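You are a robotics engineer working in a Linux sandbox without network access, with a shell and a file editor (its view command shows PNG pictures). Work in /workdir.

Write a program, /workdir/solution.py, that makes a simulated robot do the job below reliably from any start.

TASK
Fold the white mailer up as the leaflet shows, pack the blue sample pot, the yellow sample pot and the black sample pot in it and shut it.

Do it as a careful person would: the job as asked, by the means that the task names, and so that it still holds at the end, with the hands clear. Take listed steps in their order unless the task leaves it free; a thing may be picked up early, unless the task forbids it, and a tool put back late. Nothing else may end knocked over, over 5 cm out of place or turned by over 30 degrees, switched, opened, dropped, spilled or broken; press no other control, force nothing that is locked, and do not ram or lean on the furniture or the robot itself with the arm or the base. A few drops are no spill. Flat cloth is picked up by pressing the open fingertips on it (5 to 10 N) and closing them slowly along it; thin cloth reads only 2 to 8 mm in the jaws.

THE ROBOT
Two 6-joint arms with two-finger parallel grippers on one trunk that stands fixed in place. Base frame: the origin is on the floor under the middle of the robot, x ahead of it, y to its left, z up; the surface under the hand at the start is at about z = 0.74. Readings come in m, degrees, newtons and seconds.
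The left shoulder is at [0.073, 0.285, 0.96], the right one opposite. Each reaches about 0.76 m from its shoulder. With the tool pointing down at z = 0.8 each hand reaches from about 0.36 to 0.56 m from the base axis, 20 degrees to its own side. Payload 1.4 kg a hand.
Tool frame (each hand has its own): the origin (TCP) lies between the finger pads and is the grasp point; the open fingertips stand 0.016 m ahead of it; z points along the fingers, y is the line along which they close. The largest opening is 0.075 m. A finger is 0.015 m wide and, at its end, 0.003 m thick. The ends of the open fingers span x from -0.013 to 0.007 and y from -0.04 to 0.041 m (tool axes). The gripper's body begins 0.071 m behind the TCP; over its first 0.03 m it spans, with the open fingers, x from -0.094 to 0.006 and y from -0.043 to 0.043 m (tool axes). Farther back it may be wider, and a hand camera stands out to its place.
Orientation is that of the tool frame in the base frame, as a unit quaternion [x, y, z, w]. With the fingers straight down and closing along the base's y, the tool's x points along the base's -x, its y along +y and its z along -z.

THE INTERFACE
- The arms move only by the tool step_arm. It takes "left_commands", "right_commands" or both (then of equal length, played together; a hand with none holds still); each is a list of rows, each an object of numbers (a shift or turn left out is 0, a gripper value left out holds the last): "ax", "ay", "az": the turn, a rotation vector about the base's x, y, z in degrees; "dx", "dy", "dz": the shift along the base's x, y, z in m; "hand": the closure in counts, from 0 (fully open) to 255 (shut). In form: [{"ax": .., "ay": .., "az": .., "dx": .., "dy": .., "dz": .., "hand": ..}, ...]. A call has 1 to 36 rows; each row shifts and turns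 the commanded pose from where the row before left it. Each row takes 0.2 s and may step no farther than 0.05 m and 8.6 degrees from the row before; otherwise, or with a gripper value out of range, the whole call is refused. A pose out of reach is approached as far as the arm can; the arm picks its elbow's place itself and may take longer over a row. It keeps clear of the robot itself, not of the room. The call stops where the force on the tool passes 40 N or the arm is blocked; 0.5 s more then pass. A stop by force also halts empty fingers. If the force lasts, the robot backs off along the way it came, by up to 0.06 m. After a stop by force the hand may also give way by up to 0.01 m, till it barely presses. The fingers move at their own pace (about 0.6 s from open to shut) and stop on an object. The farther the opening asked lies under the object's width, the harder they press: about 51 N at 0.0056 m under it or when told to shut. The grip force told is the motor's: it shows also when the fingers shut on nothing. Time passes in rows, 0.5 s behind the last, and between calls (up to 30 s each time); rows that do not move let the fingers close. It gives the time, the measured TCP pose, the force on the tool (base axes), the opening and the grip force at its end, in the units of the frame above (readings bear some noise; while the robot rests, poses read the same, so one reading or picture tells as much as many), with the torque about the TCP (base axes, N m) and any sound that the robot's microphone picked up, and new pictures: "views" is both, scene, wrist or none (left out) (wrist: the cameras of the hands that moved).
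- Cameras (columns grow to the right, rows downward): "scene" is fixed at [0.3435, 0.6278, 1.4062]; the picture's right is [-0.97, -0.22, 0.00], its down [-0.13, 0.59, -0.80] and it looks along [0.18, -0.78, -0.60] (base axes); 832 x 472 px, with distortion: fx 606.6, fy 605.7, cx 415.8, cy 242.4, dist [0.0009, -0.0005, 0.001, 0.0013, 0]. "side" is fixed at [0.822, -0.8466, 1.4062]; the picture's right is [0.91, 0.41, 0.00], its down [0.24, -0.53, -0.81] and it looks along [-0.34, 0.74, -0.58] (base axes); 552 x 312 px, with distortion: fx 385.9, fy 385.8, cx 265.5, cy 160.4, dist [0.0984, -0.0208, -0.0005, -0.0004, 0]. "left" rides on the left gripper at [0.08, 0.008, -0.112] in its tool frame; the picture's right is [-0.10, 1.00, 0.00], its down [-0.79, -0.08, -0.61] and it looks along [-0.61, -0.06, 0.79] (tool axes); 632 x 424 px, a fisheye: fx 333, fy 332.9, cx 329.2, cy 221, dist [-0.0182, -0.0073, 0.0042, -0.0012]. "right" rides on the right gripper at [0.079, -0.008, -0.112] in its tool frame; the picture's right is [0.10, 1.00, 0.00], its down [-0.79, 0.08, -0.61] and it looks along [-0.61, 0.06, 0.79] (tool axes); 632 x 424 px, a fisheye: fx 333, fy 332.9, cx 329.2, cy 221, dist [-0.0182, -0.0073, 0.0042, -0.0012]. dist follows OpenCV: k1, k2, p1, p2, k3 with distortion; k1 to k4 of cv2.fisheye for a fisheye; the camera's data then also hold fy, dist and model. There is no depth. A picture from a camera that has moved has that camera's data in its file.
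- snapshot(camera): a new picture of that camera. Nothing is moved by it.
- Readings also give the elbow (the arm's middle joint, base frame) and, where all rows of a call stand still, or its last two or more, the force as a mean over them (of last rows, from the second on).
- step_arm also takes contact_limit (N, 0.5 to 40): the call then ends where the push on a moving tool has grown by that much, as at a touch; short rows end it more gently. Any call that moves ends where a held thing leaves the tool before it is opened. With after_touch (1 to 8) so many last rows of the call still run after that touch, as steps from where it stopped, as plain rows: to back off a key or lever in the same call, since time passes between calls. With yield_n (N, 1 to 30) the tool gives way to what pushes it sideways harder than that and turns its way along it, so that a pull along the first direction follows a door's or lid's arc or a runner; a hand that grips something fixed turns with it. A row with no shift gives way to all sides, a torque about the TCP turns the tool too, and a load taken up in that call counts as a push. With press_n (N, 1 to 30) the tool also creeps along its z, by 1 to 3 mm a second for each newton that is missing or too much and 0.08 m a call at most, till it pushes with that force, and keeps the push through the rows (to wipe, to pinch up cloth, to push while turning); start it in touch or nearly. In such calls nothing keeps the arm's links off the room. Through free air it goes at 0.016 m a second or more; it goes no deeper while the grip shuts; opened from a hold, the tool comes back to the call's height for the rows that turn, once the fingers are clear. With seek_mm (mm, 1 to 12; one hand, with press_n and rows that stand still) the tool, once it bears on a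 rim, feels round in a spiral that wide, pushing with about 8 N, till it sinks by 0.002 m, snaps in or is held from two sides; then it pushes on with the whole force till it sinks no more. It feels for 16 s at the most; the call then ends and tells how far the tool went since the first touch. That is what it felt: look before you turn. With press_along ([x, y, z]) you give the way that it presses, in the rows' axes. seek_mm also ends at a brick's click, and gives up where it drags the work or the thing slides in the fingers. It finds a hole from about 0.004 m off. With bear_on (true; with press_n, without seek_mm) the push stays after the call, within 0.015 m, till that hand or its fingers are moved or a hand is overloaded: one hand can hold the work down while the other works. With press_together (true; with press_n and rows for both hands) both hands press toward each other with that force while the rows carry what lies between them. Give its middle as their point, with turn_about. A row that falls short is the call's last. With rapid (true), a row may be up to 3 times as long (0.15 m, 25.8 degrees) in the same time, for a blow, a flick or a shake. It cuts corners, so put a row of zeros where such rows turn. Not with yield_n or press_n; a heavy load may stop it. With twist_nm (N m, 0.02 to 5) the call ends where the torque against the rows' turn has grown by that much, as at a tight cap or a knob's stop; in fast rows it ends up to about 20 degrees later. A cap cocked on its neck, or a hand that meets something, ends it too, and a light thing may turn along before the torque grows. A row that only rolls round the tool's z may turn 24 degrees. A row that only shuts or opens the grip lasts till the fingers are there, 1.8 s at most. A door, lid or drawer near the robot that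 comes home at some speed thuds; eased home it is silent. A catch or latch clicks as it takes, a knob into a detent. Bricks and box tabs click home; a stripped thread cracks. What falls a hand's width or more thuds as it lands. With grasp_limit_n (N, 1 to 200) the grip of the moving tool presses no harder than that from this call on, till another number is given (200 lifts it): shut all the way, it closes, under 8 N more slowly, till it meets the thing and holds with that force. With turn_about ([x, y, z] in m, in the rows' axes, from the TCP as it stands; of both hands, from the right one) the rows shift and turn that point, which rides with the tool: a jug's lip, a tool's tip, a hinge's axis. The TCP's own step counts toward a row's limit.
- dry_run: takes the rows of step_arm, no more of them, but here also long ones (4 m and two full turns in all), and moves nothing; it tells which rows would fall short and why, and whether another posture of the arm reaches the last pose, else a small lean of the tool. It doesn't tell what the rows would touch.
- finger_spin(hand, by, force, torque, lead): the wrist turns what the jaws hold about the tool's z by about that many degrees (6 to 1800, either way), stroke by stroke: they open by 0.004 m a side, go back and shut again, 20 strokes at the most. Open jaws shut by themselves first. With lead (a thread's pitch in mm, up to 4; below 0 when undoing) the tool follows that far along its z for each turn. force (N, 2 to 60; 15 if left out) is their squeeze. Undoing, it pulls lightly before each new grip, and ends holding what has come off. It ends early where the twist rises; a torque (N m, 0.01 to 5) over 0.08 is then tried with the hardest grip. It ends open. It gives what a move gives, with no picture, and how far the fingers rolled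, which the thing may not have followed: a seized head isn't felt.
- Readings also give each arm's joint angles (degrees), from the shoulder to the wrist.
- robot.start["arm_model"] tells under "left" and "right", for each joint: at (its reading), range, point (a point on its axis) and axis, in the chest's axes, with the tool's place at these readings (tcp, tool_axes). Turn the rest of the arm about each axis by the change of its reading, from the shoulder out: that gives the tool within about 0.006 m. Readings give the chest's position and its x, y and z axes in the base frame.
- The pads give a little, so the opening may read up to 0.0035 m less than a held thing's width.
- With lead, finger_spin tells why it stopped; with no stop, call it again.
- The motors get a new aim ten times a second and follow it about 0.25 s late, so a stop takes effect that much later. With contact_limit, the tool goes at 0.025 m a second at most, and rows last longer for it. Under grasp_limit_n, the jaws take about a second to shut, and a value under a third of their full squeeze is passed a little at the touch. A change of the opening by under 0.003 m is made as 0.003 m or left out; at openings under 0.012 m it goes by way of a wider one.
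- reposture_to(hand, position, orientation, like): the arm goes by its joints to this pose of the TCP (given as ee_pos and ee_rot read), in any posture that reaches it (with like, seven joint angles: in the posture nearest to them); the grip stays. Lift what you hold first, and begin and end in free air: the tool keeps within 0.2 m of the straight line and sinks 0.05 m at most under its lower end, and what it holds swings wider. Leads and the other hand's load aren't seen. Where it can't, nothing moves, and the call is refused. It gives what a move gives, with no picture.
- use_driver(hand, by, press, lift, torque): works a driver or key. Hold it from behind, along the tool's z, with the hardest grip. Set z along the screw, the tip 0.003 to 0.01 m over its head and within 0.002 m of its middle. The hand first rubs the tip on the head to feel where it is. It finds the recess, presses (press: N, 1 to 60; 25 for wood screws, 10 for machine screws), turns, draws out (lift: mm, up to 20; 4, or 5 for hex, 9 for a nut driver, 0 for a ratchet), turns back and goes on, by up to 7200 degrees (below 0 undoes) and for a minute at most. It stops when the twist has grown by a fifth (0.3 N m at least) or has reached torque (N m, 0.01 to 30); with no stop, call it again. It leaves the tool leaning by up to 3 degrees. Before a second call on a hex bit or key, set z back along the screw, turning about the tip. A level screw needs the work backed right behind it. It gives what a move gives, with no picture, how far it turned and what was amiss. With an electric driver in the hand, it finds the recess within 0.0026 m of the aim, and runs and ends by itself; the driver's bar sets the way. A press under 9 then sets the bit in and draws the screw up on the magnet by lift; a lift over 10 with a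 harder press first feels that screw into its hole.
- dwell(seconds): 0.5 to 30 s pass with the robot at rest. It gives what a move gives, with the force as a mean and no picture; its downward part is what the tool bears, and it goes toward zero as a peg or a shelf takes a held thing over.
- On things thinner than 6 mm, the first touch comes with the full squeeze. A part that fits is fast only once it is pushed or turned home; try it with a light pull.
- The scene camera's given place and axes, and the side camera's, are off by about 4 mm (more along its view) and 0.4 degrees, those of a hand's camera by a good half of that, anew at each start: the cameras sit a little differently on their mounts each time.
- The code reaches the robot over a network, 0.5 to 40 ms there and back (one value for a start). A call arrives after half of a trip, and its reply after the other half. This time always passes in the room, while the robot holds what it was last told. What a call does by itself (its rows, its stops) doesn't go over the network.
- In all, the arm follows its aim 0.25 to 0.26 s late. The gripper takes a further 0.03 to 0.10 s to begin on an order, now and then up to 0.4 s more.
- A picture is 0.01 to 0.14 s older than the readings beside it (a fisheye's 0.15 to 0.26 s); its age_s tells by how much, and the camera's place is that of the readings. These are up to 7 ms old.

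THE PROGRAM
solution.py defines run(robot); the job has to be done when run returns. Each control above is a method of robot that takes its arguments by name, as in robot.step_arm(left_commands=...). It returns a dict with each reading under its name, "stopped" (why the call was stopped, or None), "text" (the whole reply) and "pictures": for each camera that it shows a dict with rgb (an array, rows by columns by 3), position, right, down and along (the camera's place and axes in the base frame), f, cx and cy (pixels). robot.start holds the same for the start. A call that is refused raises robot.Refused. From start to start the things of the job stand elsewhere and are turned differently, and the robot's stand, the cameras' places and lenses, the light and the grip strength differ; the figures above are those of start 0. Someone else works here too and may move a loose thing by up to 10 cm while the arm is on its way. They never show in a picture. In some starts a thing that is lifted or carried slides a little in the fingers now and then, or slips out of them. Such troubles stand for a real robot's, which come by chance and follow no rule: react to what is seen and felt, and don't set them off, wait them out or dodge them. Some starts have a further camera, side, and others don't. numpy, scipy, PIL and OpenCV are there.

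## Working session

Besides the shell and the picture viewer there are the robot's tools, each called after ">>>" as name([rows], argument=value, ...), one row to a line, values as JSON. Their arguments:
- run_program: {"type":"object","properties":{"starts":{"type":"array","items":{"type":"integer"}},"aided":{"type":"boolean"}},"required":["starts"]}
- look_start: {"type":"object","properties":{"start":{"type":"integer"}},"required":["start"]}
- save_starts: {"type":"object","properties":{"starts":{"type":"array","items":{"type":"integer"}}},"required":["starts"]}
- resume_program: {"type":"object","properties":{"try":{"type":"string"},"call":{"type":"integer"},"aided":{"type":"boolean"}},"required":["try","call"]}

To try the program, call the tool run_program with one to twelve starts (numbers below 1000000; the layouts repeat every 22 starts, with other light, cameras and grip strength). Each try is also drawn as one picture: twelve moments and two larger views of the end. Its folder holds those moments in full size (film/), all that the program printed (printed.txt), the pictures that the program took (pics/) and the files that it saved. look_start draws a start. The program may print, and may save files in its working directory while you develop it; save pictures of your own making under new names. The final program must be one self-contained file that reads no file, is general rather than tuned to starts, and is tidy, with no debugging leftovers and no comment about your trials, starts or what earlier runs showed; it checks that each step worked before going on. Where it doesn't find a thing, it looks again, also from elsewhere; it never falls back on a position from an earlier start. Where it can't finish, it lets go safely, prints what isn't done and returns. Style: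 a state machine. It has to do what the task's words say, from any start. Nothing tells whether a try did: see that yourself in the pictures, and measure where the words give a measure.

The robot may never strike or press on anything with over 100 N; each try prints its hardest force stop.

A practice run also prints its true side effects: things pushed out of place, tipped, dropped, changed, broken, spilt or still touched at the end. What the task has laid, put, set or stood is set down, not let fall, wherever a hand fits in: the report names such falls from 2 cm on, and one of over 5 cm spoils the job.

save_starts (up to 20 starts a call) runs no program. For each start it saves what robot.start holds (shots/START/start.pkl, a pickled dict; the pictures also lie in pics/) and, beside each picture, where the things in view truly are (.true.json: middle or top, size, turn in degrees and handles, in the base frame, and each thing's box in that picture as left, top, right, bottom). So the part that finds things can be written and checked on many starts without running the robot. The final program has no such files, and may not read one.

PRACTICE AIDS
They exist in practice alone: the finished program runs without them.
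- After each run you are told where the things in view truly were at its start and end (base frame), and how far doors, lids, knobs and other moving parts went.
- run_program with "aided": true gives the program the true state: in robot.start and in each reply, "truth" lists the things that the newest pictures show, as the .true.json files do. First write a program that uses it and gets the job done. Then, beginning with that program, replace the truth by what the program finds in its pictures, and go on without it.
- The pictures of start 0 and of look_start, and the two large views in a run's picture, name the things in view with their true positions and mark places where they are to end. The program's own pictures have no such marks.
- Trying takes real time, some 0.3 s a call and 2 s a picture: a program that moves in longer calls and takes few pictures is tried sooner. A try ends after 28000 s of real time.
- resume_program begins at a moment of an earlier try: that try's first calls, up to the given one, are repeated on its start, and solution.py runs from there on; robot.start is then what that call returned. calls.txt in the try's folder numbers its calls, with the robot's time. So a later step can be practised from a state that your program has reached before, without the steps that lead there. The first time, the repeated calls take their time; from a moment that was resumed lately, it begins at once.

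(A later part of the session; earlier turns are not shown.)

```bash
cd /workdir; sed -n 450,900p src/p4_job.py
```

```text
                      astride_lid(lid, hand, x, 150, gap, up=85, pitch=55), squeeze=FULL)
        self.holding.discard(hand)

    def workplace(self, y):
        return on_table(min(380, self.table.far - 315), y, 0)

    def sweep(self):
        """The poses by which the flat blank gets sideways, keeping short of what stands behind."""
        m = 1 if wrap(self.box.yaw) > 0 else -1
        goal = on_table(min(400, self.table.far - 255), -90 * m, 90 * m)
        path = [self.box.toward(goal, share, MIDDLE) for share in np.linspace(0, 1, 11)]
        limit = max(self.table.far - 20, (self.box @ OUTLINE)[:, 0].max())
        return [Frame((min(limit - (pose @ OUTLINE)[:, 0].max(), 0), 0, 0)) @ pose for pose in path]

    def out_of_the_way(self, points, margin=0):
        """Which places of a pot neither the blank nor a hand at work on it will touch."""
        x, y = points[..., 0], abs(points[..., 1])
        clear = (y > 405 + margin) | (x > 500 + margin) & (y > 345 + margin)
        for pose in self.sweep():
            flat = pose.inv() @ points
            clear &= ~np.any([within(panel, flat, 40 + margin) for panel in PANELS.values()], 0)
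        return clear & (x > 340 + margin) & (np.hypot(x - 60, y - 300) < 540 - margin)

    # ------------------------------------------------------------ states

    def survey(self):
        """Finds the flat blank."""
        self.park(*HANDS)
        pictures = [self.bot.picture('scene')]
        for pose in [None] + OVERLOOKS:
            pictures += self.overlook(*pose) if pose else []
            mailer = search(pictures, Mailer(on_table(440, 30, 0)), 256, 180, 16)
            self.mailer = refine(pictures, mailer, [30, 30, 0.1, 0.001, 0.001, 0.2], {},
                                 (24, 16, 10, 6, 4, 2, 2))[0]
            share, count = support(pictures, self.mailer)
            if share > 0.6 and count > 150:
                self.expect(dict.fromkeys(HINGES, 0.0), self.box)
                return 'calibrate'
        raise Stuck('the mailer was not found')

    def calibrate(self):
        """Learns where the hands truly are from their cameras' views of the blank."""
        fixed = [0.01] * 3 + [1e-4] * 3
        for hand in HANDS:
            arm, m, good = self.bot.arms[hand], -SIDE[hand], 0
            arm.forget()
            targets = [way(WORLD, (x, m * y, z), tool(m * heading, pitch, m * roll), OPEN * (k % 2))
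                       for k, (x, y, z, heading, pitch, roll) in enumerate(CALIBRATION)]
            views = [self.viewpoint(hand, np.array([390, 90 * m * k])) for k in (-1, 0, 1)]
            for target in views + targets:
                self.bot.move(hand, target, PAUSE, PAUSE)
                picture = self.bot.picture(hand)
                for reaches in ((12, 8, 5, 3, 2, 2), (45, 30, 30, 20, 12, 8, 5, 3, 2, 2)):
                    mailer, twists, remaining = refine([picture], self.mailer, fixed,
                                                       dict.fromkeys(HINGES, 0.3), reaches)
                    share, count = support([picture], mailer)
                    if share > 0.85 and count > 40:
                        arm.learn(self.bot.camera_effects(hand), twists[0], remaining[0])
                        good += 1
                        break
            self.park(hand)
            picture = self.bot.picture('scene')
            mailer, twists, remaining = refine([picture], self.mailer, fixed, {}, (8, 5, 3, 2, 2))
            if good < 7 or support([picture], mailer)[0] < 0.6:
                self.bot.scene = None
                return 'survey'
            self.bot.scene = picture.pose, remaining[0]
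        return 'clear_pots'

    def clear_pots(self):
        """Sets aside one pot that stands where the blank or the hands will pass."""
        self.find_pots()
        for colour, place in self.pots.items():
            if self.out_of_the_way(np.r_[place, TABLE]):
                continue
            points = Table.POINTS
            good = (self.out_of_the_way(points, 12) & (self.table.room > 45)
                    & (points[..., 1] * place[1] > 0))
            for other in self.pots.keys() - {colour}:
                good &= np.linalg.norm(points[..., :2] - self.pots[other], axis=-1) > 85
            if not good.any():
                raise Stuck(f'there is no room for the {colour} pot')
            goal = min(points[good][:, :2], key=lambda p: np.hypot(p[0] - 530, abs(p[1]) - 420))
            hand, pitch = self.pick(colour, 15)

            def over(spot, height, step=None):
                return way(WORLD, (*spot, CAP + height), tool(azimuth(hand, spot), pitch),
                           step=step, lever=GRASP)

            self.carry(hand, over((self.bot.pose(hand) @ GRASP)[:2], 40), over(goal, 40))
            self.carry(hand, over(goal, -1, step=10))
            self.carrying = None
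            self.bot.move(hand, jaws(OPEN), PAUSE, over(goal, 80), squeeze=FULL)
            return 'clear_pots'
        return 'turn_blank'

    def turn_blank(self):
        """Slides the blank sideways on, so that one hand reaches each of its ends."""
        self.look()
        path = self.sweep()
        error = self.box.twist_to(path[-1])
        if np.linalg.norm(error[:3]) > 18 or abs(np.degrees(error[5])) > 7:
            self.slide(path)
            return 'turn_blank'
        self.first = self.hand = 'right' if self.box.yaw > 0 else 'left'
        return 'raise_front_wall'

    def raise_front_wall(self):
        m = -SIDE[self.first]
        self.crease('front wall', self.first, ((-61.5, 35 * m), 180, -90 * m), 62.8,
                    to=143, enough=78, pitch=20, hold=SETTLE)
        return 'face_mailer'

    def face_mailer(self):
        """Tows the mailer round by its front wall till that faces the robot."""
        hand, m, box = self.first, -SIDE[self.first], self.box
        goal = self.workplace(-75 * m) @ Frame(R=rz(3 * m))
        error = box.twist_to(goal)
        if np.linalg.norm(error[:3]) < 25 and abs(np.degrees(error[5])) < 9:
            return 'fold_back_ear'
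        corner = np.array([-61.5, -70 * m, 38])

        def at(pose, height=0, opening=None, step=None):
            return way(pose, corner + [0, 0, height], tool(-90 * m), opening, step=step)

        self.park(OTHER[hand])
        self.bot.move(hand, at(box, 70, 40), at(box, step=15))
        self.grip_card(hand, 'front wall')
        self.bot.move(hand, *[at(box.toward(goal, share, corner))
                              for share in np.linspace(0, 1, 7)[1:]], step=15, turn=5)
        self.bot.move(hand, jaws(30), PAUSE, at(goal, 70))
        self.expect(pose=goal)
        self.look()
        return 'face_mailer'

    def fold_back_ear(self):
        m = SIDE[self.hand]
        self.crease(self.hand + ' back ear', self.hand, ((88, 90 * m), 90 * m, 0), 56,
                    to=143, enough=76, pitch=23, hold=SETTLE)
        return 'fold_front_ear'

    def fold_front_ear(self):
        hand, m, hinge = self.hand, SIDE[self.hand], self.hand + ' front ear'
        if self.visits['fold_front_ear', hand] > 1:
            self.look({hinge: (0, 110)})
        start, box = self.angle(hinge) + 8, self.box
        if start > 86:
            return 'crease_side_flap'

        def at(angle, height=34, opening=None, behind=0):
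            place = np.array([-61.5, 90 * m]) + polar(m * (90 - angle + behind), 36)
            axes = tool(m * (90 - angle), np.interp(angle, [60, 150], [0, 25]))
            return way(box, (*place, height), axes, opening)

        self.hold_front_wall(OTHER[hand])
        self.bot.move(hand, at(start, 110, 40, 18), at(start, behind=18)._replace(step=15))
        self.bot.move(hand, at(start, opening=0), PAUSE, PAUSE, squeeze=FULL)
        if self.bot.width(hand) < 0.8:
            raise Setback('the ear is not in the jaws')
        self.bot.move(hand, *[at(angle) for angle in np.linspace(start, 150, 12)[1:]])
        self.bot.wait(SETTLE)
        self.bot.move(hand, *[at(angle) for angle in np.linspace(150, 86, 5)[1:]],
                      jaws(24), PAUSE, at(86, 110))
        self.expect({hinge: 86})
        return 'fold_front_ear'

    def crease_side_flap(self):
        """Tips the mailer to get a finger under a side flap, and breaks that one's creases."""
        hand, holder, m = self.hand, OTHER[self.hand], SIDE[self.hand]
        outer, top = hand + ' outer wall', hand + ' wall top'
        if self.visits['crease_side_flap', hand] > 1:
            self.look({outer: (0, 75), top: (0, 60)})
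        if self.angle(outer) > 30:
            return 'shift_mailer'
        self.hold_front_wall(holder)
        box = self.box
        cut = Cut(box, (-35, 93.2 * m), 90 * m, 0, 10)

        def push(outer, top, inner, lean, force=0, radius=32):
            return cut.way(on_inner_wall(outer, top, inner, radius, 4), lean,
                           push=polar(outer + top + inner + 90, force))

        def wall(height, push=None, step=None):
            return self.at_front_wall(box, holder, height, push=push, step=step)

        self.bot.both({hand: [cut.way((150, 110), 30, jaws=0), cut.way((152, 30), 50),
                              cut.way((146, 9), 50)], holder: [wall(74, step=8)]})
        self.bot.move(hand, cut.way((116, 8), 50), step=10)
        self.bot.both({hand: [push(angle, 0, 0, 50, 0, radius)
                              for angle, radius in ((8, 42), (14, 38), (20, 34), (26, 32))],
                       holder: [wall(62), wall(50), wall(38), wall(38, (0, 0, -11))]})
        self.bot.move(hand, push(40, 5, 4, 50, 1), push(55, 6, 5, 42, 1), push(72, 6, 5, 32, 1),
                      push(90, 7, 6, 22, 2), step=12)
        for angles, force in (((20, 12), 4), ((40, 10), 4), ((62, 9), 3)):
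            self.bot.move(hand, push(90, *angles, 20, force), step=6)
        self.bot.move(hand, push(85, 40, 0, 20), push(65, 30, 0, 30), push(45, 25, 0, 35),
                      push(25, 25, 0, 35, radius=42), cut.way((185, 130), 30))
        self.bot.move(holder, wall(38))
        self.expect({outer: 46, top: 20})
        self.park(hand)
        return 'crease_side_flap'

    def shift_mailer(self):
        """Tows the mailer over to the other hand's side, or to the middle when both are done."""
        holder, last = OTHER[self.hand], self.hand != self.first
        goal = self.workplace(0 if last else 90 * SIDE[holder])
        self.hold_front_wall(holder)
        self.park(self.hand)
        self.bot.move(holder, self.at_front_wall(goal, holder, 38), step=15)
        self.bot.move(holder, jaws(30), PAUSE, self.at_front_wall(goal, holder, 110))
        self.holding.clear()
        self.expect(pose=goal)
        self.hand = holder
        return 'raise_back_wall' if last else 'fold_back_ear'

    def raise_back_wall(self):
        """Raises the back wall by its ears, hand over hand, and holds it upright."""
        self.look({'back wall': (0, 90)})
        box, start = self.box, max(self.angle('back wall'), 0)
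        first, holder = self.hand, OTHER[self.hand]

        def ear(hand, angle, pitch, opening=None, back=0, press=0, step=None):
            x, z = on_flap(angle, 27) + polar(angle + 90, 34) + polar(90 + pitch, back)
            return way(box, (61.5 + x, 90 * SIDE[hand], z), tool(0, pitch), opening,
                       (0, 0, -press), step)

        def take(hand, angle, pitch):
            self.bot.move(hand, ear(hand, angle, pitch, 35, 80), ear(hand, angle, pitch, step=15))
            self.grip_card(hand, 'ear')
            self.holding.add(hand)

        if start < 40:
            self.park(holder)
            take(first, start, start)
            self.bot.move(first, *[ear(first, angle, angle, press=2)
                                   for angle in np.linspace(start, 44, 5)[1:]], turn=5)
            start = 44
        take(holder, start, start - 47)
        if first in self.holding:
            self.bot.move(first, jaws(30), PAUSE, ear(first, 44, 35, back=70))
            self.holding.discard(first)
        self.park(first)
        path, goal = [], on_table(392, 0, 0)
        for share, press in ((0.25, 3), (0.5, 4), (0.75, 6), (1, 10)):
            angle, box = start + (92 - start) * share, self.box.toward(goal, share)
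            path.append(ear(holder, angle, min(angle - 47, 42), press=press))
        self.bot.move(holder, *path, turn=5)
        self.expect({'back wall': 90}, goal)
        return 'roll_side'

    def roll_side(self):
        """Rolls a side flap over the ears and down inside, and stays astride it."""
        hand, m = self.hand, SIDE[self.hand]
        if not self.holding:
            if not self.latched:
                return 'raise_back_wall'
            self.look()
            self.hold_side_wall(OTHER[hand])
        self.look({hand + ' outer wall': (20, 90)})
        self.bot.clicks = 0
        cut = Cut(self.box, (-24, 93.2 * m), 90 * m, 0, 20)

        def push(outer, top, inner, lean, gap=0, force=0):
            point = on_inner_wall(outer, top, inner, 35, CARD / 2 if gap else 4)
            return cut.way(point, lean, -1, gap, gap, polar(outer + top + inner + 90, force))

        self.bot.move(hand, cut.way((185, 130), 35, jaws=0), push(28, 25, 0, 40), squeeze=FULL)
        self.bot.move(hand, push(45, 28, 0, 40), push(65, 32, 2, 35), push(88, 40, 4, 30, 0, 1),
                      step=12)
        self.bot.move(hand, push(90, 58, 8, 12, 40, 1.5), push(90, 88, 10, 0, 64, 2),
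                      push(90, 95, 25, 0, 60, 3), push(90, 95, 42, 0, 44, 2), step=6, turn=4)
        self.bot.move(hand, *[cut.way((8, z), 0, 1, gap, gap, (0, -3))
                              for z, gap in ((24, 40), (7, 38))], step=6)
        self.bot.move(hand, *[cut.way((u, z), 0, 1, gap, gap) for u, z, gap in (
            (4, 8, 30), (2, 12, 24), (2.5, 18, 16))], PAUSE, step=6)
        return 'latch_side'

    def latch_side(self):
        """Pinches the double wall and drags it down till both tabs click, then presses it home."""
        hand, m = self.hand, SIDE[self.hand]
        if not self.holding:
            return 'roll_side'
        cut = Cut(self.box, (-24, 93.2 * m), 90 * m, 0, 20)
        for squeeze, press in ((15, 18), (24, 20), (40, 22)):
            self.bot.grip(hand, squeeze)
            u, z = cut.locate(self.bot.pose(hand))
            self.bot.move(hand, cut.way((u, z - 8), 0, push=(0, -press)), step=4)
            self.bot.move(hand, cut.way((u, cut.locate(self.bot.pose(hand))[1] + 4), 0))
            if self.bot.clicks >= 2:
                break
            self.bot.move(hand, jaws(14), PAUSE, cut.way((u, 28), 0), squeeze=FULL)
        self.bot.move(hand, jaws(26), PAUSE, cut.way((u, 90), 0), squeeze=FULL)
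        self.bot.move(hand, cut.way((u - 2, 85), 0, jaws=0), PAUSE, cut.way((u - 2, 72), 0))
        top = (u - 2, 66)
        self.bot.move(hand, cut.way(top, 0), cut.way(top, 0, push=(0, -14)), step=5)
        self.bot.move(hand, cut.way(top, 0), cut.way((u, 110), 0))
        if self.bot.clicks < 2:
            raise Setback('the tabs did not click home')
        self.expect({hand + name: 90 for name in (' outer wall', ' front ear', ' back ear')}
                    | {hand + ' wall top': 85, hand + ' inner wall': 95,
                       'front wall': 90, 'back wall': 90})
        self.latched.append(hand)
        self.park(hand)
        self.release(OTHER[hand])
        self.hand = OTHER[hand]
        return 'roll_side' if len(self.latched) < 2 else 'pack_pots'

    def pack_pots(self):
        """Puts the next pot in."""
        pictures, box = self.look(), self.box
        points = grid(-90, 90, -115, 115, 1.5, POT_HEIGHT + CARD) - WORLD.p
        inside = (abs(points[..., :2]) < [45, 70]).all(-1)
        self.packed = [colour for colour in POTS
                       if find_pot(pictures, colour, box @ points, 1.5, inside)[1] > 0.12]
        if len(self.packed) == len(POTS):
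            return 'fold_wings'
        colour = next(colour for colour in POTS if colour not in self.packed)
        if colour not in self.pots:
            self.find_pots()
        self.park(*HANDS)
        x, y, heading, pitch = BERTHS[colour]
        hand, pitch = self.pick(colour, pitch)

        def at(height, y=y, back=0, step=None):
            return way(box, (x - back, y, CAP + CARD + height), tool(heading, pitch), step=step,
                       lever=GRASP)

        beside, above = at(78, 230 * SIDE[hand], 10), at(78, back=4)
        self.carry(hand, Way(Frame((0, 0, 40)) @ self.bot.pose(hand)), beside)
        self.carry(hand, above, at(30, back=4, step=15))
        self.carry(hand, at(8, back=3, step=8), at(-1, step=4))
        self.carrying = None
        self.bot.move(hand, jaws(50), PAUSE, at(30, back=2, step=10), above, at(100, back=30),
                      squeeze=FULL)
        return 'pack_pots'

    def fold_wings(self):
        """Folds each wing while the other hand holds the lid; the right hand keeps the lid."""
        self.look({'lid': (-15, 30), 'left wing': (0, 110), 'right wing': (0, 110)})
        lid = self.lid
        self.park(*HANDS)
        self.bot.move('right', astride_lid(lid, 'right', 46.5, 175, 30, 30, up=90),
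                      astride_lid(lid, 'right', 46.5, 145, 30),
                      astride_lid(lid, 'right', 46.5, 64, 30)._replace(step=20))
        self.grip_lid('right')
        self.fold_wing('left')
        self.leave_lid('right', 26)
        self.fold_wing('right')
        lid = self.held_lid('left')
        self.bot.move('right', jaws(14), PAUSE, astride_lid(lid, 'right', 51, 63, 14, up=66),
                      PAUSE, step=8, squeeze=FULL)
        self.grip_lid('right')
        self.leave_lid('left', 26)
        self.expect({'left wing': 103}, under(self.held_lid('right')))
        self.look()
        self.lid_in['right'] = self.bot.pose('right').inv() @ self.lid
        return 'tuck_in'

    def tuck_in(self):
        """Lowers the lid, bends the tuck flap behind the front wall and lets the wall keep it."""
        if not self.holding:
            return 'fold_wings'
        box, bias = on_table(440, 50, 12), np.zeros(3)
        grip = self.lid_in['right'].inv()

        def on_tuck_flap(lid, angle, off=3, radius=34):
            x, z = np.array([61.5, 184]) + polar(90 + angle, radius) + polar(angle, off)
            return lid @ (x, -15, z)

        def stage(shut, angle, pitch, force=0, off=3, radius=34):
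            lid = lowered(box, shut)
            point, pose = on_tuck_flap(lid, angle, off, radius), lid @ grip
            push = -force * lid.R @ np.insert(polar(angle), 1, 0)
            brace = -(push @ box.R[:, 0]) * box.R[:, 0]
            return (way(Frame(), point + bias, box.R @ tool(0, pitch), 0, push),
                    Way(pose, force=brace, lever=pose.inv() @ point))

        def advance(*stages):
            left, right = zip(*[stage(*values) for values in stages])
            self.bot.both({'left': left, 'right': right}, step=12)
            error = (on_tuck_flap(self.held_lid('right'), stages[-1][1])
                     - self.bot.pose('left') @ TIP)
            bias[:] += error - (error @ box.R[:, 1]) * box.R[:, 1]
            if np.linalg.norm(bias) > 45:
                raise Setback('the tuck flap does not bend')

        self.park('left')
        self.bot.move('right', *[Way(lowered(self.box.toward(box, share), self.angle('lid')) @ grip)
                                 for share in (0.33, 0.67, 1)], step=12)
        self.bot.move('right', *[Way(lowered(box, shut) @ grip)
                                 for shut in (10, 20, 28, 35, 42, 50, 58)], turn=4)
        self.expect({'lid': 58}, box)
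        self.bot.move('left', way(box, (-70, 140, 190), tool(0, 10), 0),
                      stage(57, 0, 10, off=30)[0], stage(57, 0, 10)[0]._replace(step=10))
        advance((57, 20, 12, 1.2), (57, 40, 15, 2))
        advance((57, 60, 20, 2.6), (57, 80, 30, 3.3), (57, 100, 40, 4.5))
        for _ in range(2):
            advance((57, 125, 50, 5))
        advance((63, 125, 50, 5), (69, 121, 50, 5))
        bias[:] = 0
        advance((70, 100, 50, 1), (70, 95, 50, 0, 18, 29))
        self.expect({'lid': 69, 'tuck flap': 103}, under(self.held_lid('right')))
        return 'shut_lid'

    def shut_lid(self):
        """Takes the lid over with a fingertip and presses it home."""
        box = self.box

        def on_lid(shut, off=0, press=0, step=None):
            return way(Frame(), lowered(box, shut) @ (63 + off, 0, LID_HINGE[2] + 98),
                       box.R @ tool(0, 15), 0, (0, 0, -press), step)

        self.bot.move('left', way(box, (-75, 0, 125), tool(0, 30)), on_lid(70, 15),
                      on_lid(70, 2, step=6))
        self.leave_lid('right', 15)
        self.bot.move('left', *[on_lid(shut, press=2) for shut in (75, 80, 85)],
                      on_lid(90, press=8), step=5)
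        self.bot.wait(SETTLE)
        self.bot.move('left', on_lid(90), on_lid(90, 20), on_lid(90, 70), step=10)
        self.expect({'lid': 90, 'tuck flap': 90, 'left wing': 100, 'right wing': 100})
        return 'check'

    def check(self):
        self.bot.wait(SETTLE)
        self.look({'lid': (30, 93)})
        self.park(*HANDS)
        if self.angle('lid') < 84:
            raise Stuck('the lid does not stay shut')
        return 'done'


def run(robot):
    job = Job(robot)
    try:
        job.run()
        print('The mailer is folded, packed and shut.')
    except (Stuck, robot.Refused) as reason:
        print(f'Not done, from the step {job.state} on: {reason}.')
        job.let_go()
```

```bash
cd /workdir; cat dev/ov.sh; cat dev/lg.sh; ls dev; cat dev/mk.py; grep -h "out of reach" runs/085*/log.txt | cut -c1-330 | head -40
```

```text
#!/bin/bash
# ov.sh run : setbacks, oracles and ends
for d in $(ls -dv /workdir/runs/$(printf %03d $1)_start*); do echo "== ${d##*_}"; awk '/^#[0-9]+ t=/{n=$1} /^ +#[0-9]+/{n=$1} /^[a-z_]+: |^STUCK|^DONE|ORACLE|Traceback|Error/{print n, substr($0,1,110)} /SHORT/{i=index($0,"SHORT"); print n, substr($0,i-12,130)}' $d/log.txt | awk '{k=$0; sub(/^[^ ]+ /,"",k); if(k==p){c++} else {if(c) print "    x" c+1; c=0; print}; p=k} END{if(c) print "    x" c+1}'; done
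#!/bin/bash
# lg.sh run/start from to
d=$(ls -d /workdir/runs/$(printf %03d ${1%/*})_start${1#*/} | tail -1)
awk -v a=$2 -v b=$3 '{ if (match($0,/#[0-9]+/) && RSTART<6) n=substr($0,RSTART+1,RLENGTH-1)+0; if (n>=a && n<=b) print }' $d/log.txt | cut -c1-${4:-190}
__pycache__
avg_004_start2.npy
avg_004_start2.png
avg_004_start24.npy
avg_004_start24.png
box.py
cal.py
cal2.py
cal3.py
cal4.py
dry.py
ed.py
fake.py
fake2.py
fit.py
geo.py
hooks.py
leaf.png
lg.sh
lib.py
lib_old.py
m1.png
m2.png
mk.py
mont.py
mv.py
ov.sh
plan.py
plan2.py
plot.py
prim.py
reach.py
rect.png
scan.py
shape.py
st.py
stiff.py
sv.py
t.py
t1.py
t2.py
t3.py
tab.py
tl.py
top.py
tv.py
tv2.py
tv3.py
v.py
#!/usr/bin/env python3
"mk.py [-r run:call] [-s stop,states] [-w watch,states] [-c cams] [-k keys] [-p patch.py] | final"
import argparse,glob
a=argparse.ArgumentParser(); a.add_argument('final',nargs='?')
for k in 'rswckp': a.add_argument('-'+k,default='')
a.add_argument('-o',action='store_true'); a=a.parse_args(); s=''.join(open(f).read() for f in sorted(glob.glob('/workdir/src/p*.py')))
if not a.final:
    L=lambda x:[v for v in x.split(',') if v]; r=None
    if a.r: r=[(sorted(glob.glob(f'/workdir/runs/{int(n.split("/")[0]):03d}_start{(n+"/*").split("/")[1]}'))[-1].split('/')[-1],int(c)) for n,c in (x.split(':') for x in L(a.r))]; print(r)
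    s+=f'\nRESUME={r}; ORACLE={a.o}; STOP={L(a.s)}; WATCH={L(a.w)}; WATCHCAM={L(a.c or "side")}; KEYS={L(a.k)}\n'+(open(a.p).read() if a.p else '')+open('/workdir/dev/hooks.py').read()
open('/workdir/solution.py','w').write(s)
STUCK clear_pots the black pot is out of reach
```

```bash
cd /workdir; cat dev/hooks.py 2>/dev/null | head -250
```

```text
# ================= development hooks
import pickle as _pk, sys as _sys, time as _time, traceback as _tb
np.set_printoptions(precision=1,suppress=True,linewidth=200)
_ab=lambda k:''.join(w[0] for w in k.split()) if k!='left wing' and k!='right wing' else k[0]+'W'
_f=lambda v:'('+' '.join(f'{x:.0f}' for x in v)+')'
def _o(P):
    "heading, pitch, roll as in tool()"
    R=P.R@np.diag([-1.,1,-1]); return '({:.0f} {:.0f} {:.1f})'.format(*(Rotation.from_matrix(R).as_euler('ZXY',degrees=True)[[0,2,1]]*[1,-1,1]))
class _Spy:
    def __init__(s,robot,n=0): s.r=robot; s.n=n; s.start=robot.start; s.Refused=robot.Refused; s.T={}; s.t=0
    def __getattr__(s,k):
        def f(**kw):
            r=getattr(s.r,k)(**kw); s.n+=1; s.t=r.get("time_s") or s.t
            if k=='snapshot':
                for t in r.get('truth') or []: s.T[t['name'].replace('white mailer','').strip().replace('lid wing','wing')]=dict(t,n=s.n)
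            return r
        return f
def _truth(spy,age=3):
    T=spy.T; 
    if '' not in T: return None
    m=T['']; c=np.array(m['centre'][:2]); a0=np.radians(m['yaw']+90); z=0
    for k,v in {'back wall':(61.5,0),'front wall':(-61.5,0),'left outer wall':(0,93.2),'right outer wall':(0,-93.2)}.items():
        if k in T and T[k]['n']>=m['n']-1: z+=complex(*(np.array(T[k]['pivot'][:2])-c))*np.conj(complex(*v))
    a=a0+0.5*np.angle(z*np.exp(-1j*a0)) if z else a0
    return Mailer(on_table(*c*1000,np.degrees(a)),{k:T[k]['now'] for k in HINGES if k in T})
_D=dict(shots=[],states={},job=None,gauge=None)
def _w(f,name):
    def deco(g):
        old=getattr(f,name); setattr(f,name,lambda *a,**k:g(old,*a,**k))
    return deco
@_w(Bot,'picture')
def _(old,s,cam):
    p=old(s,cam); M=_truth(s.robot); j=_D['job']; _D['pics']=_D.get('pics',[])[-2:]+[p]
    _D['shots'].append(dict(n=s.robot.n,cam=cam,state=j.state,lens=dict(p.lens,rgb=cv2.imencode('.jpg',p.lens['rgb'],[1,96,cv2.IMWRITE_JPEG_SAMPLING_FACTOR,cv2.IMWRITE_JPEG_SAMPLING_FACTOR_444])[1]),pose=(p.pose.p,p.pose.R),pivot=p.pivot,spread=p.spread,obstacles=p.obstacles,true=M and (M.pose.p,M.pose.R,M.angles),model=j.mailer and (j.mailer.pose.p,j.mailer.pose.R,j.mailer.angles),holding=set(j.holding),pots={k:t['centre'] for k,t in s.robot.T.items() if k.endswith('pot') and 'centre' in t}))
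    return p
@_w(Bot,'send')
def _(old,s,rows,sq):
    old(s,rows,sq); j=_D['job']
    extra=[l[:(260 if 'reach' in l else 70)].replace('out of reach, approached as far as the arm can','SHORT') for l in s.state['text'].split('\n') if l and not l.startswith(('stops so far','time_s','left_','right_','chest','left joints','right joints'))]
    B=(j.box if j.mailer else WORLD)
    print(f'   #{s.robot.n}',*[f'{h[0]}{_f(B.inv()@s.pose(h)@TIP)} o{_o(B.inv()@s.pose(h))} e{_f(B.R.T@(s.reading(h).p-s.commands[h].p))} F{_f(B.R.T@s.state[h+"_ft_force"])} w{s.width(h):.1f}' for h in rows],*(['!']+extra if extra else []))
    if j.state in WATCH and not _D.get('in'):
        for c in WATCHCAM: _peek(j,{'hand':j.hand,'other':OTHER[j.hand]}.get(c,c))
        M=_truth(s.robot)
        if M: print('      true',_pose(M,j),s.robot.T['']['tilt'],*[f'{_ab(k)} {a:.0f}'+'?'*(s.robot.T.get(k,{'n':0})['n']<=s.robot.n-len(WATCHCAM)) for k,a in M.angles.items() if _ab(k) in KEYS or _ab(k) in [j.hand[0]+x[1:] for x in KEYS if x[0]=='h']])
def _peek(j,c):
    sc=j.bot.scene
    if c=='side': j.bot.scene=None
    j.bot.picture(c); j.bot.scene=sc
def _pose(M,j):
    d=j.box.inv()@(_D['gauge'] or Frame())@M.pose; return np.r_[d.p[:2],d.yaw]
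@_w(Job,'look')
def _(old,s,*a,**k):
    e=s.mailer; _D['in']=1
    try: P=old(s,*a,**k)
    except Setback as x:
        if not ORACLE or 'not found' not in str(x): raise
        print('  ORACLE not found'); P=_D['pics'][-3:]
    finally: _D['in']=0
    M=_truth(s.bot.robot); d=e.pose.inv()@s.mailer.pose; m=s.mailer; _D['shots'][-1].update(fit=(m.pose.p,m.pose.R,m.angles),doubts=a[0] if a else None,gauge=_D['gauge'] and (_D['gauge'].p,_D['gauge'].R))
    o=f'  #{s.bot.robot.n} look {_f([*m.pose.p[:2],m.pose.yaw])} moved{_f([*d.p[:2],d.yaw])} sup {support(P,m)[0]:.2f}'
    ks=[h for h in HINGES if a and a[0] and h in a[0] or M and abs(M.angles[h]-m.angles[h])>5]
    if M: o+=f' err{_pose(M,s)}'
    print(o,' '.join(f'{_ab(h)} {m.angles[h]:.0f}'+(f'/{M.angles[h]:.0f}' if M else '') for h in ks))
    if M and ORACLE:
        bad={h:M.angles[h] for h in HINGES if abs(M.angles[h]-m.angles[h])>(5 if a and a[0] and h in a[0] else 12) and s.bot.robot.T.get(h,{'n':-9})['n']>=s.bot.robot.n-2}
        er=_pose(M,s); far=np.hypot(*er[:2])>5 or abs(er[2])>2.5
        if bad or far: print('  ORACLE',[_ab(h) for h in bad],'pose'*int(far)); s.expect(bad,_D['gauge']@M.pose if far else None)
    return P
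@_w(Job,'find_pots')
def _(old,s):
    old(s); T=s.bot.robot.T; G=_D['gauge'] or Frame()
    print(f'  #{s.bot.robot.n} pots far',s.table.far,*[f'{c}{_f(p)}'+(f'err{_f(p-(G@(np.array(T[c+" sample pot"]["centre"])*1000))[:2])}' if c+' sample pot' in T else '') for c,p in s.pots.items()])
@_w(Bot,'anchor')
def _(old,s,h):
    old(s,h); print(f'  #{s.robot.n} anchor',h,'refused'*(h in s.adrift))
@_w(Arm,'learn')
def _(old,s,H,c,r):
    old(s,H,c,r); _D.setdefault('cal',[]).append(f'{np.linalg.norm(c[:3]):.0f}/{np.degrees(np.linalg.norm(c[3:])):.1f}')
def _state(name):
    @_w(Job,name)
    def _(old,s):
        r=s.bot.robot; s.bot.robot=None; s.visits[s.state,s.hand]-=1; _D['states'][r.n]=_pk.dumps(_flat((s.__dict__,_D['gauge']))); s.bot.robot=r; s.visits[s.state,s.hand]+=1
        print(f'#{r.n} t={r.t:.0f} real={_time.time()-_D["t0"]:.0f} == {name} {s.hand}')
        if name in STOP: raise KeyboardInterrupt
        n=old(s)
        if name=='calibrate':
            print('  cal',*_D.pop('cal',[])); M=_truth(r)
            if M: _D['gauge']=s.box@M.pose.inv(); print('  gauge',_f((s.box.p-M.pose.p)[:2]))
        return n
def _flat(o):
    if isinstance(o,(Frame,Mailer,Table,Bot,Arm)): return {'__c':type(o).__name__,'d':_flat(o.__dict__)}
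    if type(o) is dict: return {k:_flat(v) for k,v in o.items() if k not in('pictures','truth')}
    if type(o) in(list,tuple): return type(o)(map(_flat,o))
    return o
def _fat(o):
    if type(o) is dict and '__c' in o: x=object.__new__(globals()[o['__c']]); x.__dict__.update(_fat(o['d'])); return x
    if type(o) is dict: return {k:_fat(v) for k,v in o.items()}
    if type(o) in(list,tuple): return type(o)(map(_fat,o))
    return o
_names=list(Job.__dict__); 
for _n in _names[_names.index('survey'):]:
    if callable(Job.__dict__[_n]) and not _n.startswith('_'): _state(_n)
def run(robot):
    so=_sys.stdout; _sys.stdout=open('log.txt','w',buffering=1); _D['t0']=_time.time()
    global RESUME
    if RESUME:
        def dist(r):
            q=_pk.loads(_pk.load(open(f'/workdir/runs/{r[0]}/states.pkl','rb'))[r[1]])[0]['bot']['d']['state']
            return sum(np.abs(np.subtract(q[k],robot.start[k])).sum() for k in ('left_joint angles','right_joint angles','time_s'))
        RESUME=min(RESUME,key=dist); print('resume',RESUME,round(dist(RESUME),1))
    spy=_Spy(robot,RESUME[1] if RESUME else 0)
    if RESUME:
        st=_pk.load(open(f'/workdir/runs/{RESUME[0]}/states.pkl','rb')); _D['states']={k:v for k,v in st.items() if k<=RESUME[1]}
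        d,_D['gauge']=_fat(_pk.loads(st[RESUME[1]])); job=object.__new__(Job); job.__dict__.update(d); job.bot.robot=spy
        if 'PATCH' in globals(): PATCH(job)
    else: job=Job(spy)
    _D['job']=job
    try:
        try: job.run(); print('DONE')
        except (Stuck,robot.Refused) as e: print('STUCK',job.state,e); job.let_go()
    except KeyboardInterrupt: pass
    except Exception: _tb.print_exc(file=_sys.stdout,limit=-4)
    finally:
        print(f'#{spy.n} t={spy.t:.0f} real={_time.time()-_D["t0"]:.0f} end')
        _pk.dump(_D['states'],open('states.pkl','wb')); _pk.dump(_D['shots'],open('shots2.pkl','wb')); _sys.stdout.close(); _sys.stdout=so
    print(*open('log.txt').read().split('\n')[-3:])
```

```bash
cd /workdir; grep -h -B1 -A2 "SHORT" runs/085*/log.txt | cut -c1-420 | head -70
```

```text
   #108 l(193 -104 15) o(-167 15 -0.2) e(-2 1 1) F(1 1 1) w0.0 r(-96 55 15) o(-137 15 -0.0) e(-3 -1 1) F(0 0 2) w0.0
   #109 l(192 -105 13) o(-167 15 -0.2) e(-14 2 19) F(-0 -1 1) w0.0 r(-96 54 9) o(-137 16 0.1) e(-14 -11 21) F(-4 -4 -0) w0.0 ! left hand SHORT: row 2 (row 2: the arm would meet the robot's body; short by 0.004 m and 0.0 degrees)
  #110 anchor left 
   #111 l(48 -205 0) o(-167 9 -1.2) e(13 10 16) F(8 1 7) w0.0 r(20 113 11) o(-136 15 -0.5) e(-10 -8 16) F(-2 -2 -2) w0.0
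--
   #113 l(-93 114 2) o(1 15 -0.4) e(11 -5 11) F(1 -0 8) w0.0 r(92 -116 2) o(32 15 -0.2) e(10 6 14) F(1 -1 7) w0.0
   #114 l(-22 243 1) o(1 11 -3.5) e(-31 -24 16) F(-10 -2 10) w0.0 r(-84 -28 3) o(31 16 -2.4) e(69 -46 10) F(2 0 4) w0.0 ! right hand SHORT: row 8 (row 8: the arm would meet the robot's body; short by 0.01 m and 0.0 degrees)
  #115 anchor right 
   #116 l(-6 256 1) o(1 10 -3.5) e(-59 -38 16) F(-8 -1 8) w0.0 r(-96 -18 4) o(31 16 -2.3) e(124 -91 9) F(-1 -2 1) w0.0 ! right hand SHORT: row 3 (row 3: the arm would meet the robot's body; short by 0.007 m and 0.0 degrees)
  #117 anchor right 
   #118 l(1 260 1) o(1 10 -3.2) e(-81 -49 16) F(-4 -2 7) w0.0 r(-96 -17 4) o(31 16 -2.1) e(177 -136 7) F(0 -0 0) w0.0 ! right hand SHORT: row 1 (row 1: the arm would meet the robot's body; short by 0.007 m and 0.0 degrees)
  #119 anchor right 
   #120 l(-5 255 3) o(1 15 -2.3) e(-28 -14 -70) F(6 -0 2) w0.0 r(-97 -18 4) o(31 16 -2.5) e(50 -45 -72) F(0 -1 1) w0.0 ! right hand SHORT: row 2 (row 2: the arm would meet the robot's body; short by 0.015 m and 1.0 degrees)
#120 t=159 real=205 == turn_blank right
  #121 anchor right 
--
   #395 l(-31 106 37) o(-1 19 5.3) e(-6 18 18) F(-4 5 15) w37.4
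   #396 l(-33 107 35) o(-1 19 3.0) e(28 -31 46) F(-3 1 22) w38.5 ! left hand SHORT: row 13 (row 13: the arm would meet the robot's body; short by 0.005 m and 1.0 degrees)
  #397 anchor left 
   #398 l(-30 109 37) o(-1 20 2.1) e(-5 2 -2) F(-2 -3 1) w38.9
--
   #400 l(-27 111 38) o(-1 21 2.8) e(-3 5 9) F(-3 -3 10) w36.6
   #401 l(-29 111 35) o(-2 20 1.9) e(36 -35 50) F(-3 -2 22) w37.4 ! left hand SHORT: row 13 (row 13: the arm would meet the robot's body; short by 0.004 m and 1.0 degrees)
  #402 anchor left 
   #403 l(-27 112 38) o(-1 20 1.9) e(-2 1 -2) F(-3 -2 1) w37.4
--
   #405 l(-25 113 38) o(-1 21 2.4) e(-1 3 9) F(-4 -2 9) w35.9
   #406 l(-27 113 36) o(-1 21 2.0) e(43 -39 54) F(-3 -2 21) w35.9 ! left hand SHORT: row 12 (row 12: the arm would meet the robot's body; short by 0.004 m and 1.0 degrees)
  #407 anchor left 
   #408 l(-23 114 39) o(-1 21 2.1) e(1 1 -1) F(3 -9 -1) w35.5
--
   #439 l(-31 99 35) o(-0 19 2.7) e(-1 0 2) F(-1 1 1) w44.0
   #440 l(-28 99 35) o(-0 19 2.8) e(-0 12 34) F(-1 -0 -0) w40.0 ! left hand SHORT: row 1 (row 1: the arm would meet the other arm; short by 0.005 m and 1.0 degrees)
  #441 anchor left 
   #442 l(-31 98 34) o(-1 19 3.0) e(-6 10 15) F(0 1 0) w30.0 ! left hand SHORT: row 1 (row 1: the arm would meet the other arm; short by 0.004 m and 0.0 degrees)
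#442 t=766 real=1032 == latch_side left
  #442 anchor left refused
--
  #444 anchor left 
   #445 l(-27 91 34) o(0 20 1.1) e(28 -36 52) F(-0 1 1) w2.6 ! left hand SHORT: row 2 (row 2: the arm would meet the other arm; short by 0.003 m and 0.0 degrees)
  #446 anchor left 
   #447 l(-27 92 34) o(-0 20 0.4) e(-2 0 -4) F(0 -2 -2) w2.6
--
   #449 l(-25 91 31) o(-0 20 0.2) e(-0 -1 3) F(-1 1 2) w2.2
   #450 l(-23 91 31) o(-0 20 0.2) e(34 -40 57) F(-0 -1 4) w2.2 ! left hand SHORT: row 3 (row 3: the arm would meet the other arm; short by 0.004 m and 1.0 degrees)
  #451 anchor left 
   #452 l(-24 91 32) o(-1 20 0.2) e(-0 -0 -4) F(-0 0 -3) w2.2
--
   #454 l(-23 91 32) o(-0 20 0.1) e(1 0 4) F(0 0 2) w2.2
   #455 l(-21 92 32) o(0 20 -0.0) e(39 -44 61) F(-0 -1 3) w2.2 ! left hand SHORT: row 3 (row 3: the arm would meet the other arm; short by 0.004 m and 1.0 degrees)
  #456 anchor left 
   #457 l(-24 90 32) o(-0 20 0.1) e(0 -1 -3) F(2 -4 -3) w2.2
--
   #460 l(-24 91 74) o(0 20 -0.0) e(0 2 2) F(0 -0 3) w0.0
   #461 l(-13 96 56) o(1 21 1.2) e(31 -21 25) F(3 0 7) w0.0 ! left hand SHORT: row 12 (row 12: the arm would meet the other arm; short by 0.004 m and 1.0 degrees)
  #462 anchor left 
   #463 l(-23 93 107) o(0 20 0.4) e(1 2 -3) F(0 -0 -2) w0.0
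--
  #480 look (380 -35 14) moved(-12 -35 14) sup 0.70 err[ 0.9  1.5 -0.1] low 16/16
   #481 l(-22 183 68) o(-0 20 -39.9) e(2 6 6) F(0 1 2) w0.0 ! left hand SHORT: row 16 (row 16: the arm would meet the robot's body; short by 0.009 m and 0.0 degrees)
  #482 anchor left 
   #483 l(-26 70 100) o(-0 20 -30.8) e(-1 1 1) F(-0 2 -0) w0.0
   #484 l(-27 93 60) o(0 19 1.4) e(2 -5 27) F(-1 3 1) w59.9 ! left hand SHORT: row 12 (row 12: the arm would meet the other arm; short by 0.006 m and 1.0 degrees) the left forearm leant on something, up to 5 N
  #485 anchor left 
   #486 l(-25 93 59) o(0 19 1.1) e(3 7 59) F(-1 2 2) w40.0 ! left hand SHORT: row 3 (row 3: the arm would meet the other arm; short by 0.005 m and 0.0 degrees) the left forearm leant on something, up to 7 N
  #487 anchor left 
   #488 l(-23 89 56) o(0 20 -0.1) e(1 2 39) F(-1 3 2) w30.0 ! left hand SHORT: row 3 (row 3: the arm would meet the other arm; short by 0.005 m and 0.0 degrees) the left forearm leant on something, up to 9 N
#488 t=831 real=1128 == latch_side left
  #489 anchor left 
   #490 l(-23 89 56) o(0 20 -0.2) e(0 0 0) F(0 0 0) w2.2
```

```bash
cd /workdir; dev/lg.sh 85/4 405 459 230
```

```text
   #405 r(-17 -132 156) o(33 66 -0.0) e(-1 1 0) F(3 3 -2) w24.1
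   #406 r(60 -125 129) o(88 72 -0.0) e(-0 -1 -2) F(6 -4 -2) w64.0
   #407 r(49 -67 130) o(89 72 -0.8) e(-4 -4 -5) F(-3 -2 -0) w44.0
   #408 r(58 -63 130) o(86 71 -0.7) e(4 -11 -1) F(0 -4 0) w14.4
   #409 r(61 -60 130) o(86 71 -0.6) e(2 -10 -1) F(-2 -2 0) w6.3
   #410 r(60 -60 130) o(87 71 -0.2) e(1 -10 -2) F(-2 -4 1) w5.6
   #411 r(58 -60 130) o(87 71 -0.7) e(-2 -0 -0) F(-0 -2 3) w5.2
   #412 r(56 -61 129) o(88 71 -1.6) e(1 2 -0) F(0 1 -0) w14.4
   #413 r(55 -64 129) o(88 71 -1.0) e(-1 -0 -0) F(-1 -0 1) w4.4
   #414 r(54 -62 130) o(89 71 -1.3) e(-1 1 0) F(3 -1 1) w4.4
   #415 l(52 147 143) o(-93 54 0.0) e(-5 1 -6) F(-0 -1 -3) w26.3
   #416 l(-89 146 186) o(-60 27 -0.0) e(-2 0 -4) F(-3 1 -2) w75.1
  #418 look (386 -9 -2) moved(3 -1 -2) sup 0.78 err[0.7 2.4 0.1] lwt 86/80 liw 94/100 riw 86/92
#418 t=761 real=1021 == tuck_in left
   #419 l(-74 364 157) o(1 14 -0.4) e(-3 -2 -3) F(-5 -1 -2) w75.1
      true [ 0.6  3.4 -0. ] 0 l 1 tf 0 lW 104 rW 172
   #421 r(123 16 129) o(107 71 0.2) e(-3 -3 -2) F(-7 -1 -1) w4.1
      true [47.7 59.  14.2] 0 l -0 tf 0 lW 104 rW 172
   #423 r(68 4 101) o(109 68 -56.7) e(-3 -1 1) F(1 -1 2) w4.1
      true [49.6 63.1 13.9] 0 l 55 tf 0 lW 103 rW 172
   #425 l(-66 -13 150) o(0 9 -0.3) e(-1 1 -0) F(5 -5 1) w0.0
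      true [-1.3  2.4 -0.4] 0 l 55 tf 4 lW 103 rW 172
   #427 l(-71 -12 135) o(-0 14 -0.6) e(1 -1 12) F(2 -2 6) w0.0 r(2 -59 98) o(95 67 -56.9) e(-3 -1 -2) F(-2 -1 0) w4.1
      true [-0.5  1.2 -0.3] 0 l 57 tf 21 lW 103 rW 172
   #429 l(-61 -13 96) o(-0 40 0.4) e(-13 1 3) F(-3 3 3) w0.0 r(2 -59 97) o(96 67 -58.3) e(16 -11 6) F(2 -2 0) w4.1
      true [-0.3  2.2 -0.4] 0 l 59 tf 91 lW 103 rW 172
   #431 l(-48 -19 86) o(-0 49 -0.6) e(-21 -1 -10) F(-5 2 2) w0.0 r(3 -59 99) o(96 67 -57.6) e(22 -13 10) F(5 -3 2) w4.1
      true [ 0.7  2.  -0.9] 0 l 57 tf 115 lW 103 rW 172
   #433 l(-47 -16 86) o(-1 49 -0.0) e(-25 1 -16) F(-6 1 0) w0.0 r(3 -59 99) o(96 67 -57.6) e(22 -13 10) F(6 -1 -0) w4.1
      true [ 0.7  2.  -0.9] 0 l 57 tf 115 lW 103 rW 172
   #435 l(-47 -16 75) o(-1 49 -0.3) e(-24 3 -15) F(-5 5 1) w0.0 r(2 -61 90) o(96 65 -68.7) e(26 -15 14) F(6 -1 2) w4.1
      true [ 7.5  0.5 -2.3] 0 l 67 tf 115 lW 103 rW 172
   #437 l(-75 -13 77) o(-0 49 0.3) e(-0 1 -4) F(1 0 -1) w0.0 r(2 -61 88) o(97 64 -69.9) e(2 -2 1) F(1 0 1) w4.1
      true [ 7.3 -0.5 -2.3] 0 l 68 tf 103 lW 103 rW 172
#438 t=782 real=1065 == shut_lid left
   #439 l(-30 3 103) o(-0 14 0.1) e(-1 2 2) F(2 -1 2) w0.0
      true [ 3.3  2.2 -0.9] 0 l 68 tf 103 lW 103 rW 172
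   #441 r(-26 -147 87) o(92 54 -69.7) e(-5 2 -2) F(1 1 -6) w15.2
      true [-13.2 -79.1  -6.6] 0 l 67 tf 103? lW 103 rW 137
   #443 l(-36 6 81) o(-0 14 0.1) e(13 -8 39) F(2 1 16) w0.0
      true [-12.2 -79.3  -6. ] 1 l 67? tf 103? lW 103 rW 157
   #446 l(-35 5 128) o(-0 14 0.4) e(0 4 -8) F(-4 4 -1) w0.0
      true [-11.7 -71.3  -5.5] 0 l 74 tf 101 lW 103 rW 113
#447 t=800 real=1093 == check left
   #449 l(-57 160 185) o(-71 27 0.3) e(-0 0 -4) F(1 -1 -0) w74.7 r(-114 -127 190) o(50 28 0.0) e(-3 1 -0) F(-2 -1 -2) w74.7
  #452 look (442 -18 1) moved(-14 -65 -9) sup 0.86 err[-0.2 -0.8  0. ] l 73/74 tf 87/101 lwt 92/80 rwt 92/87 riw 86/92
  ORACLE ['tf'] 
   #453 l(-104 381 155) o(-2 14 -0.4) e(-1 1 -5) F(-3 -2 -1) w74.7 r(-122 -337 161) o(-1 15 0.0) e(-2 2 1) F(-4 1 -0) w74.7
STUCK check the lid does not stay shut
   #454 l(-121 384 209) o(-2 13 -0.5) e(-1 1 -4) F(-0 -0 -2) w74.7
   #455 l(-122 385 208) o(-3 12 -0.4) e(-1 1 -2) F(3 1 1) w74.7
   #456 l(-104 382 161) o(-1 14 -0.3) e(-1 1 1) F(-0 0 2) w74.7
   #457 r(-140 -334 215) o(-0 15 -0.0) e(-2 2 -4) F(-4 1 -4) w74.7
   #458 r(-142 -335 214) o(-1 15 -0.0) e(-2 -0 -1) F(2 -0 1) w74.7
   #459 r(-123 -339 161) o(-1 15 0.1) e(-3 -0 1) F(1 -1 2) w74.7
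#459 t=820 real=1114 end
```

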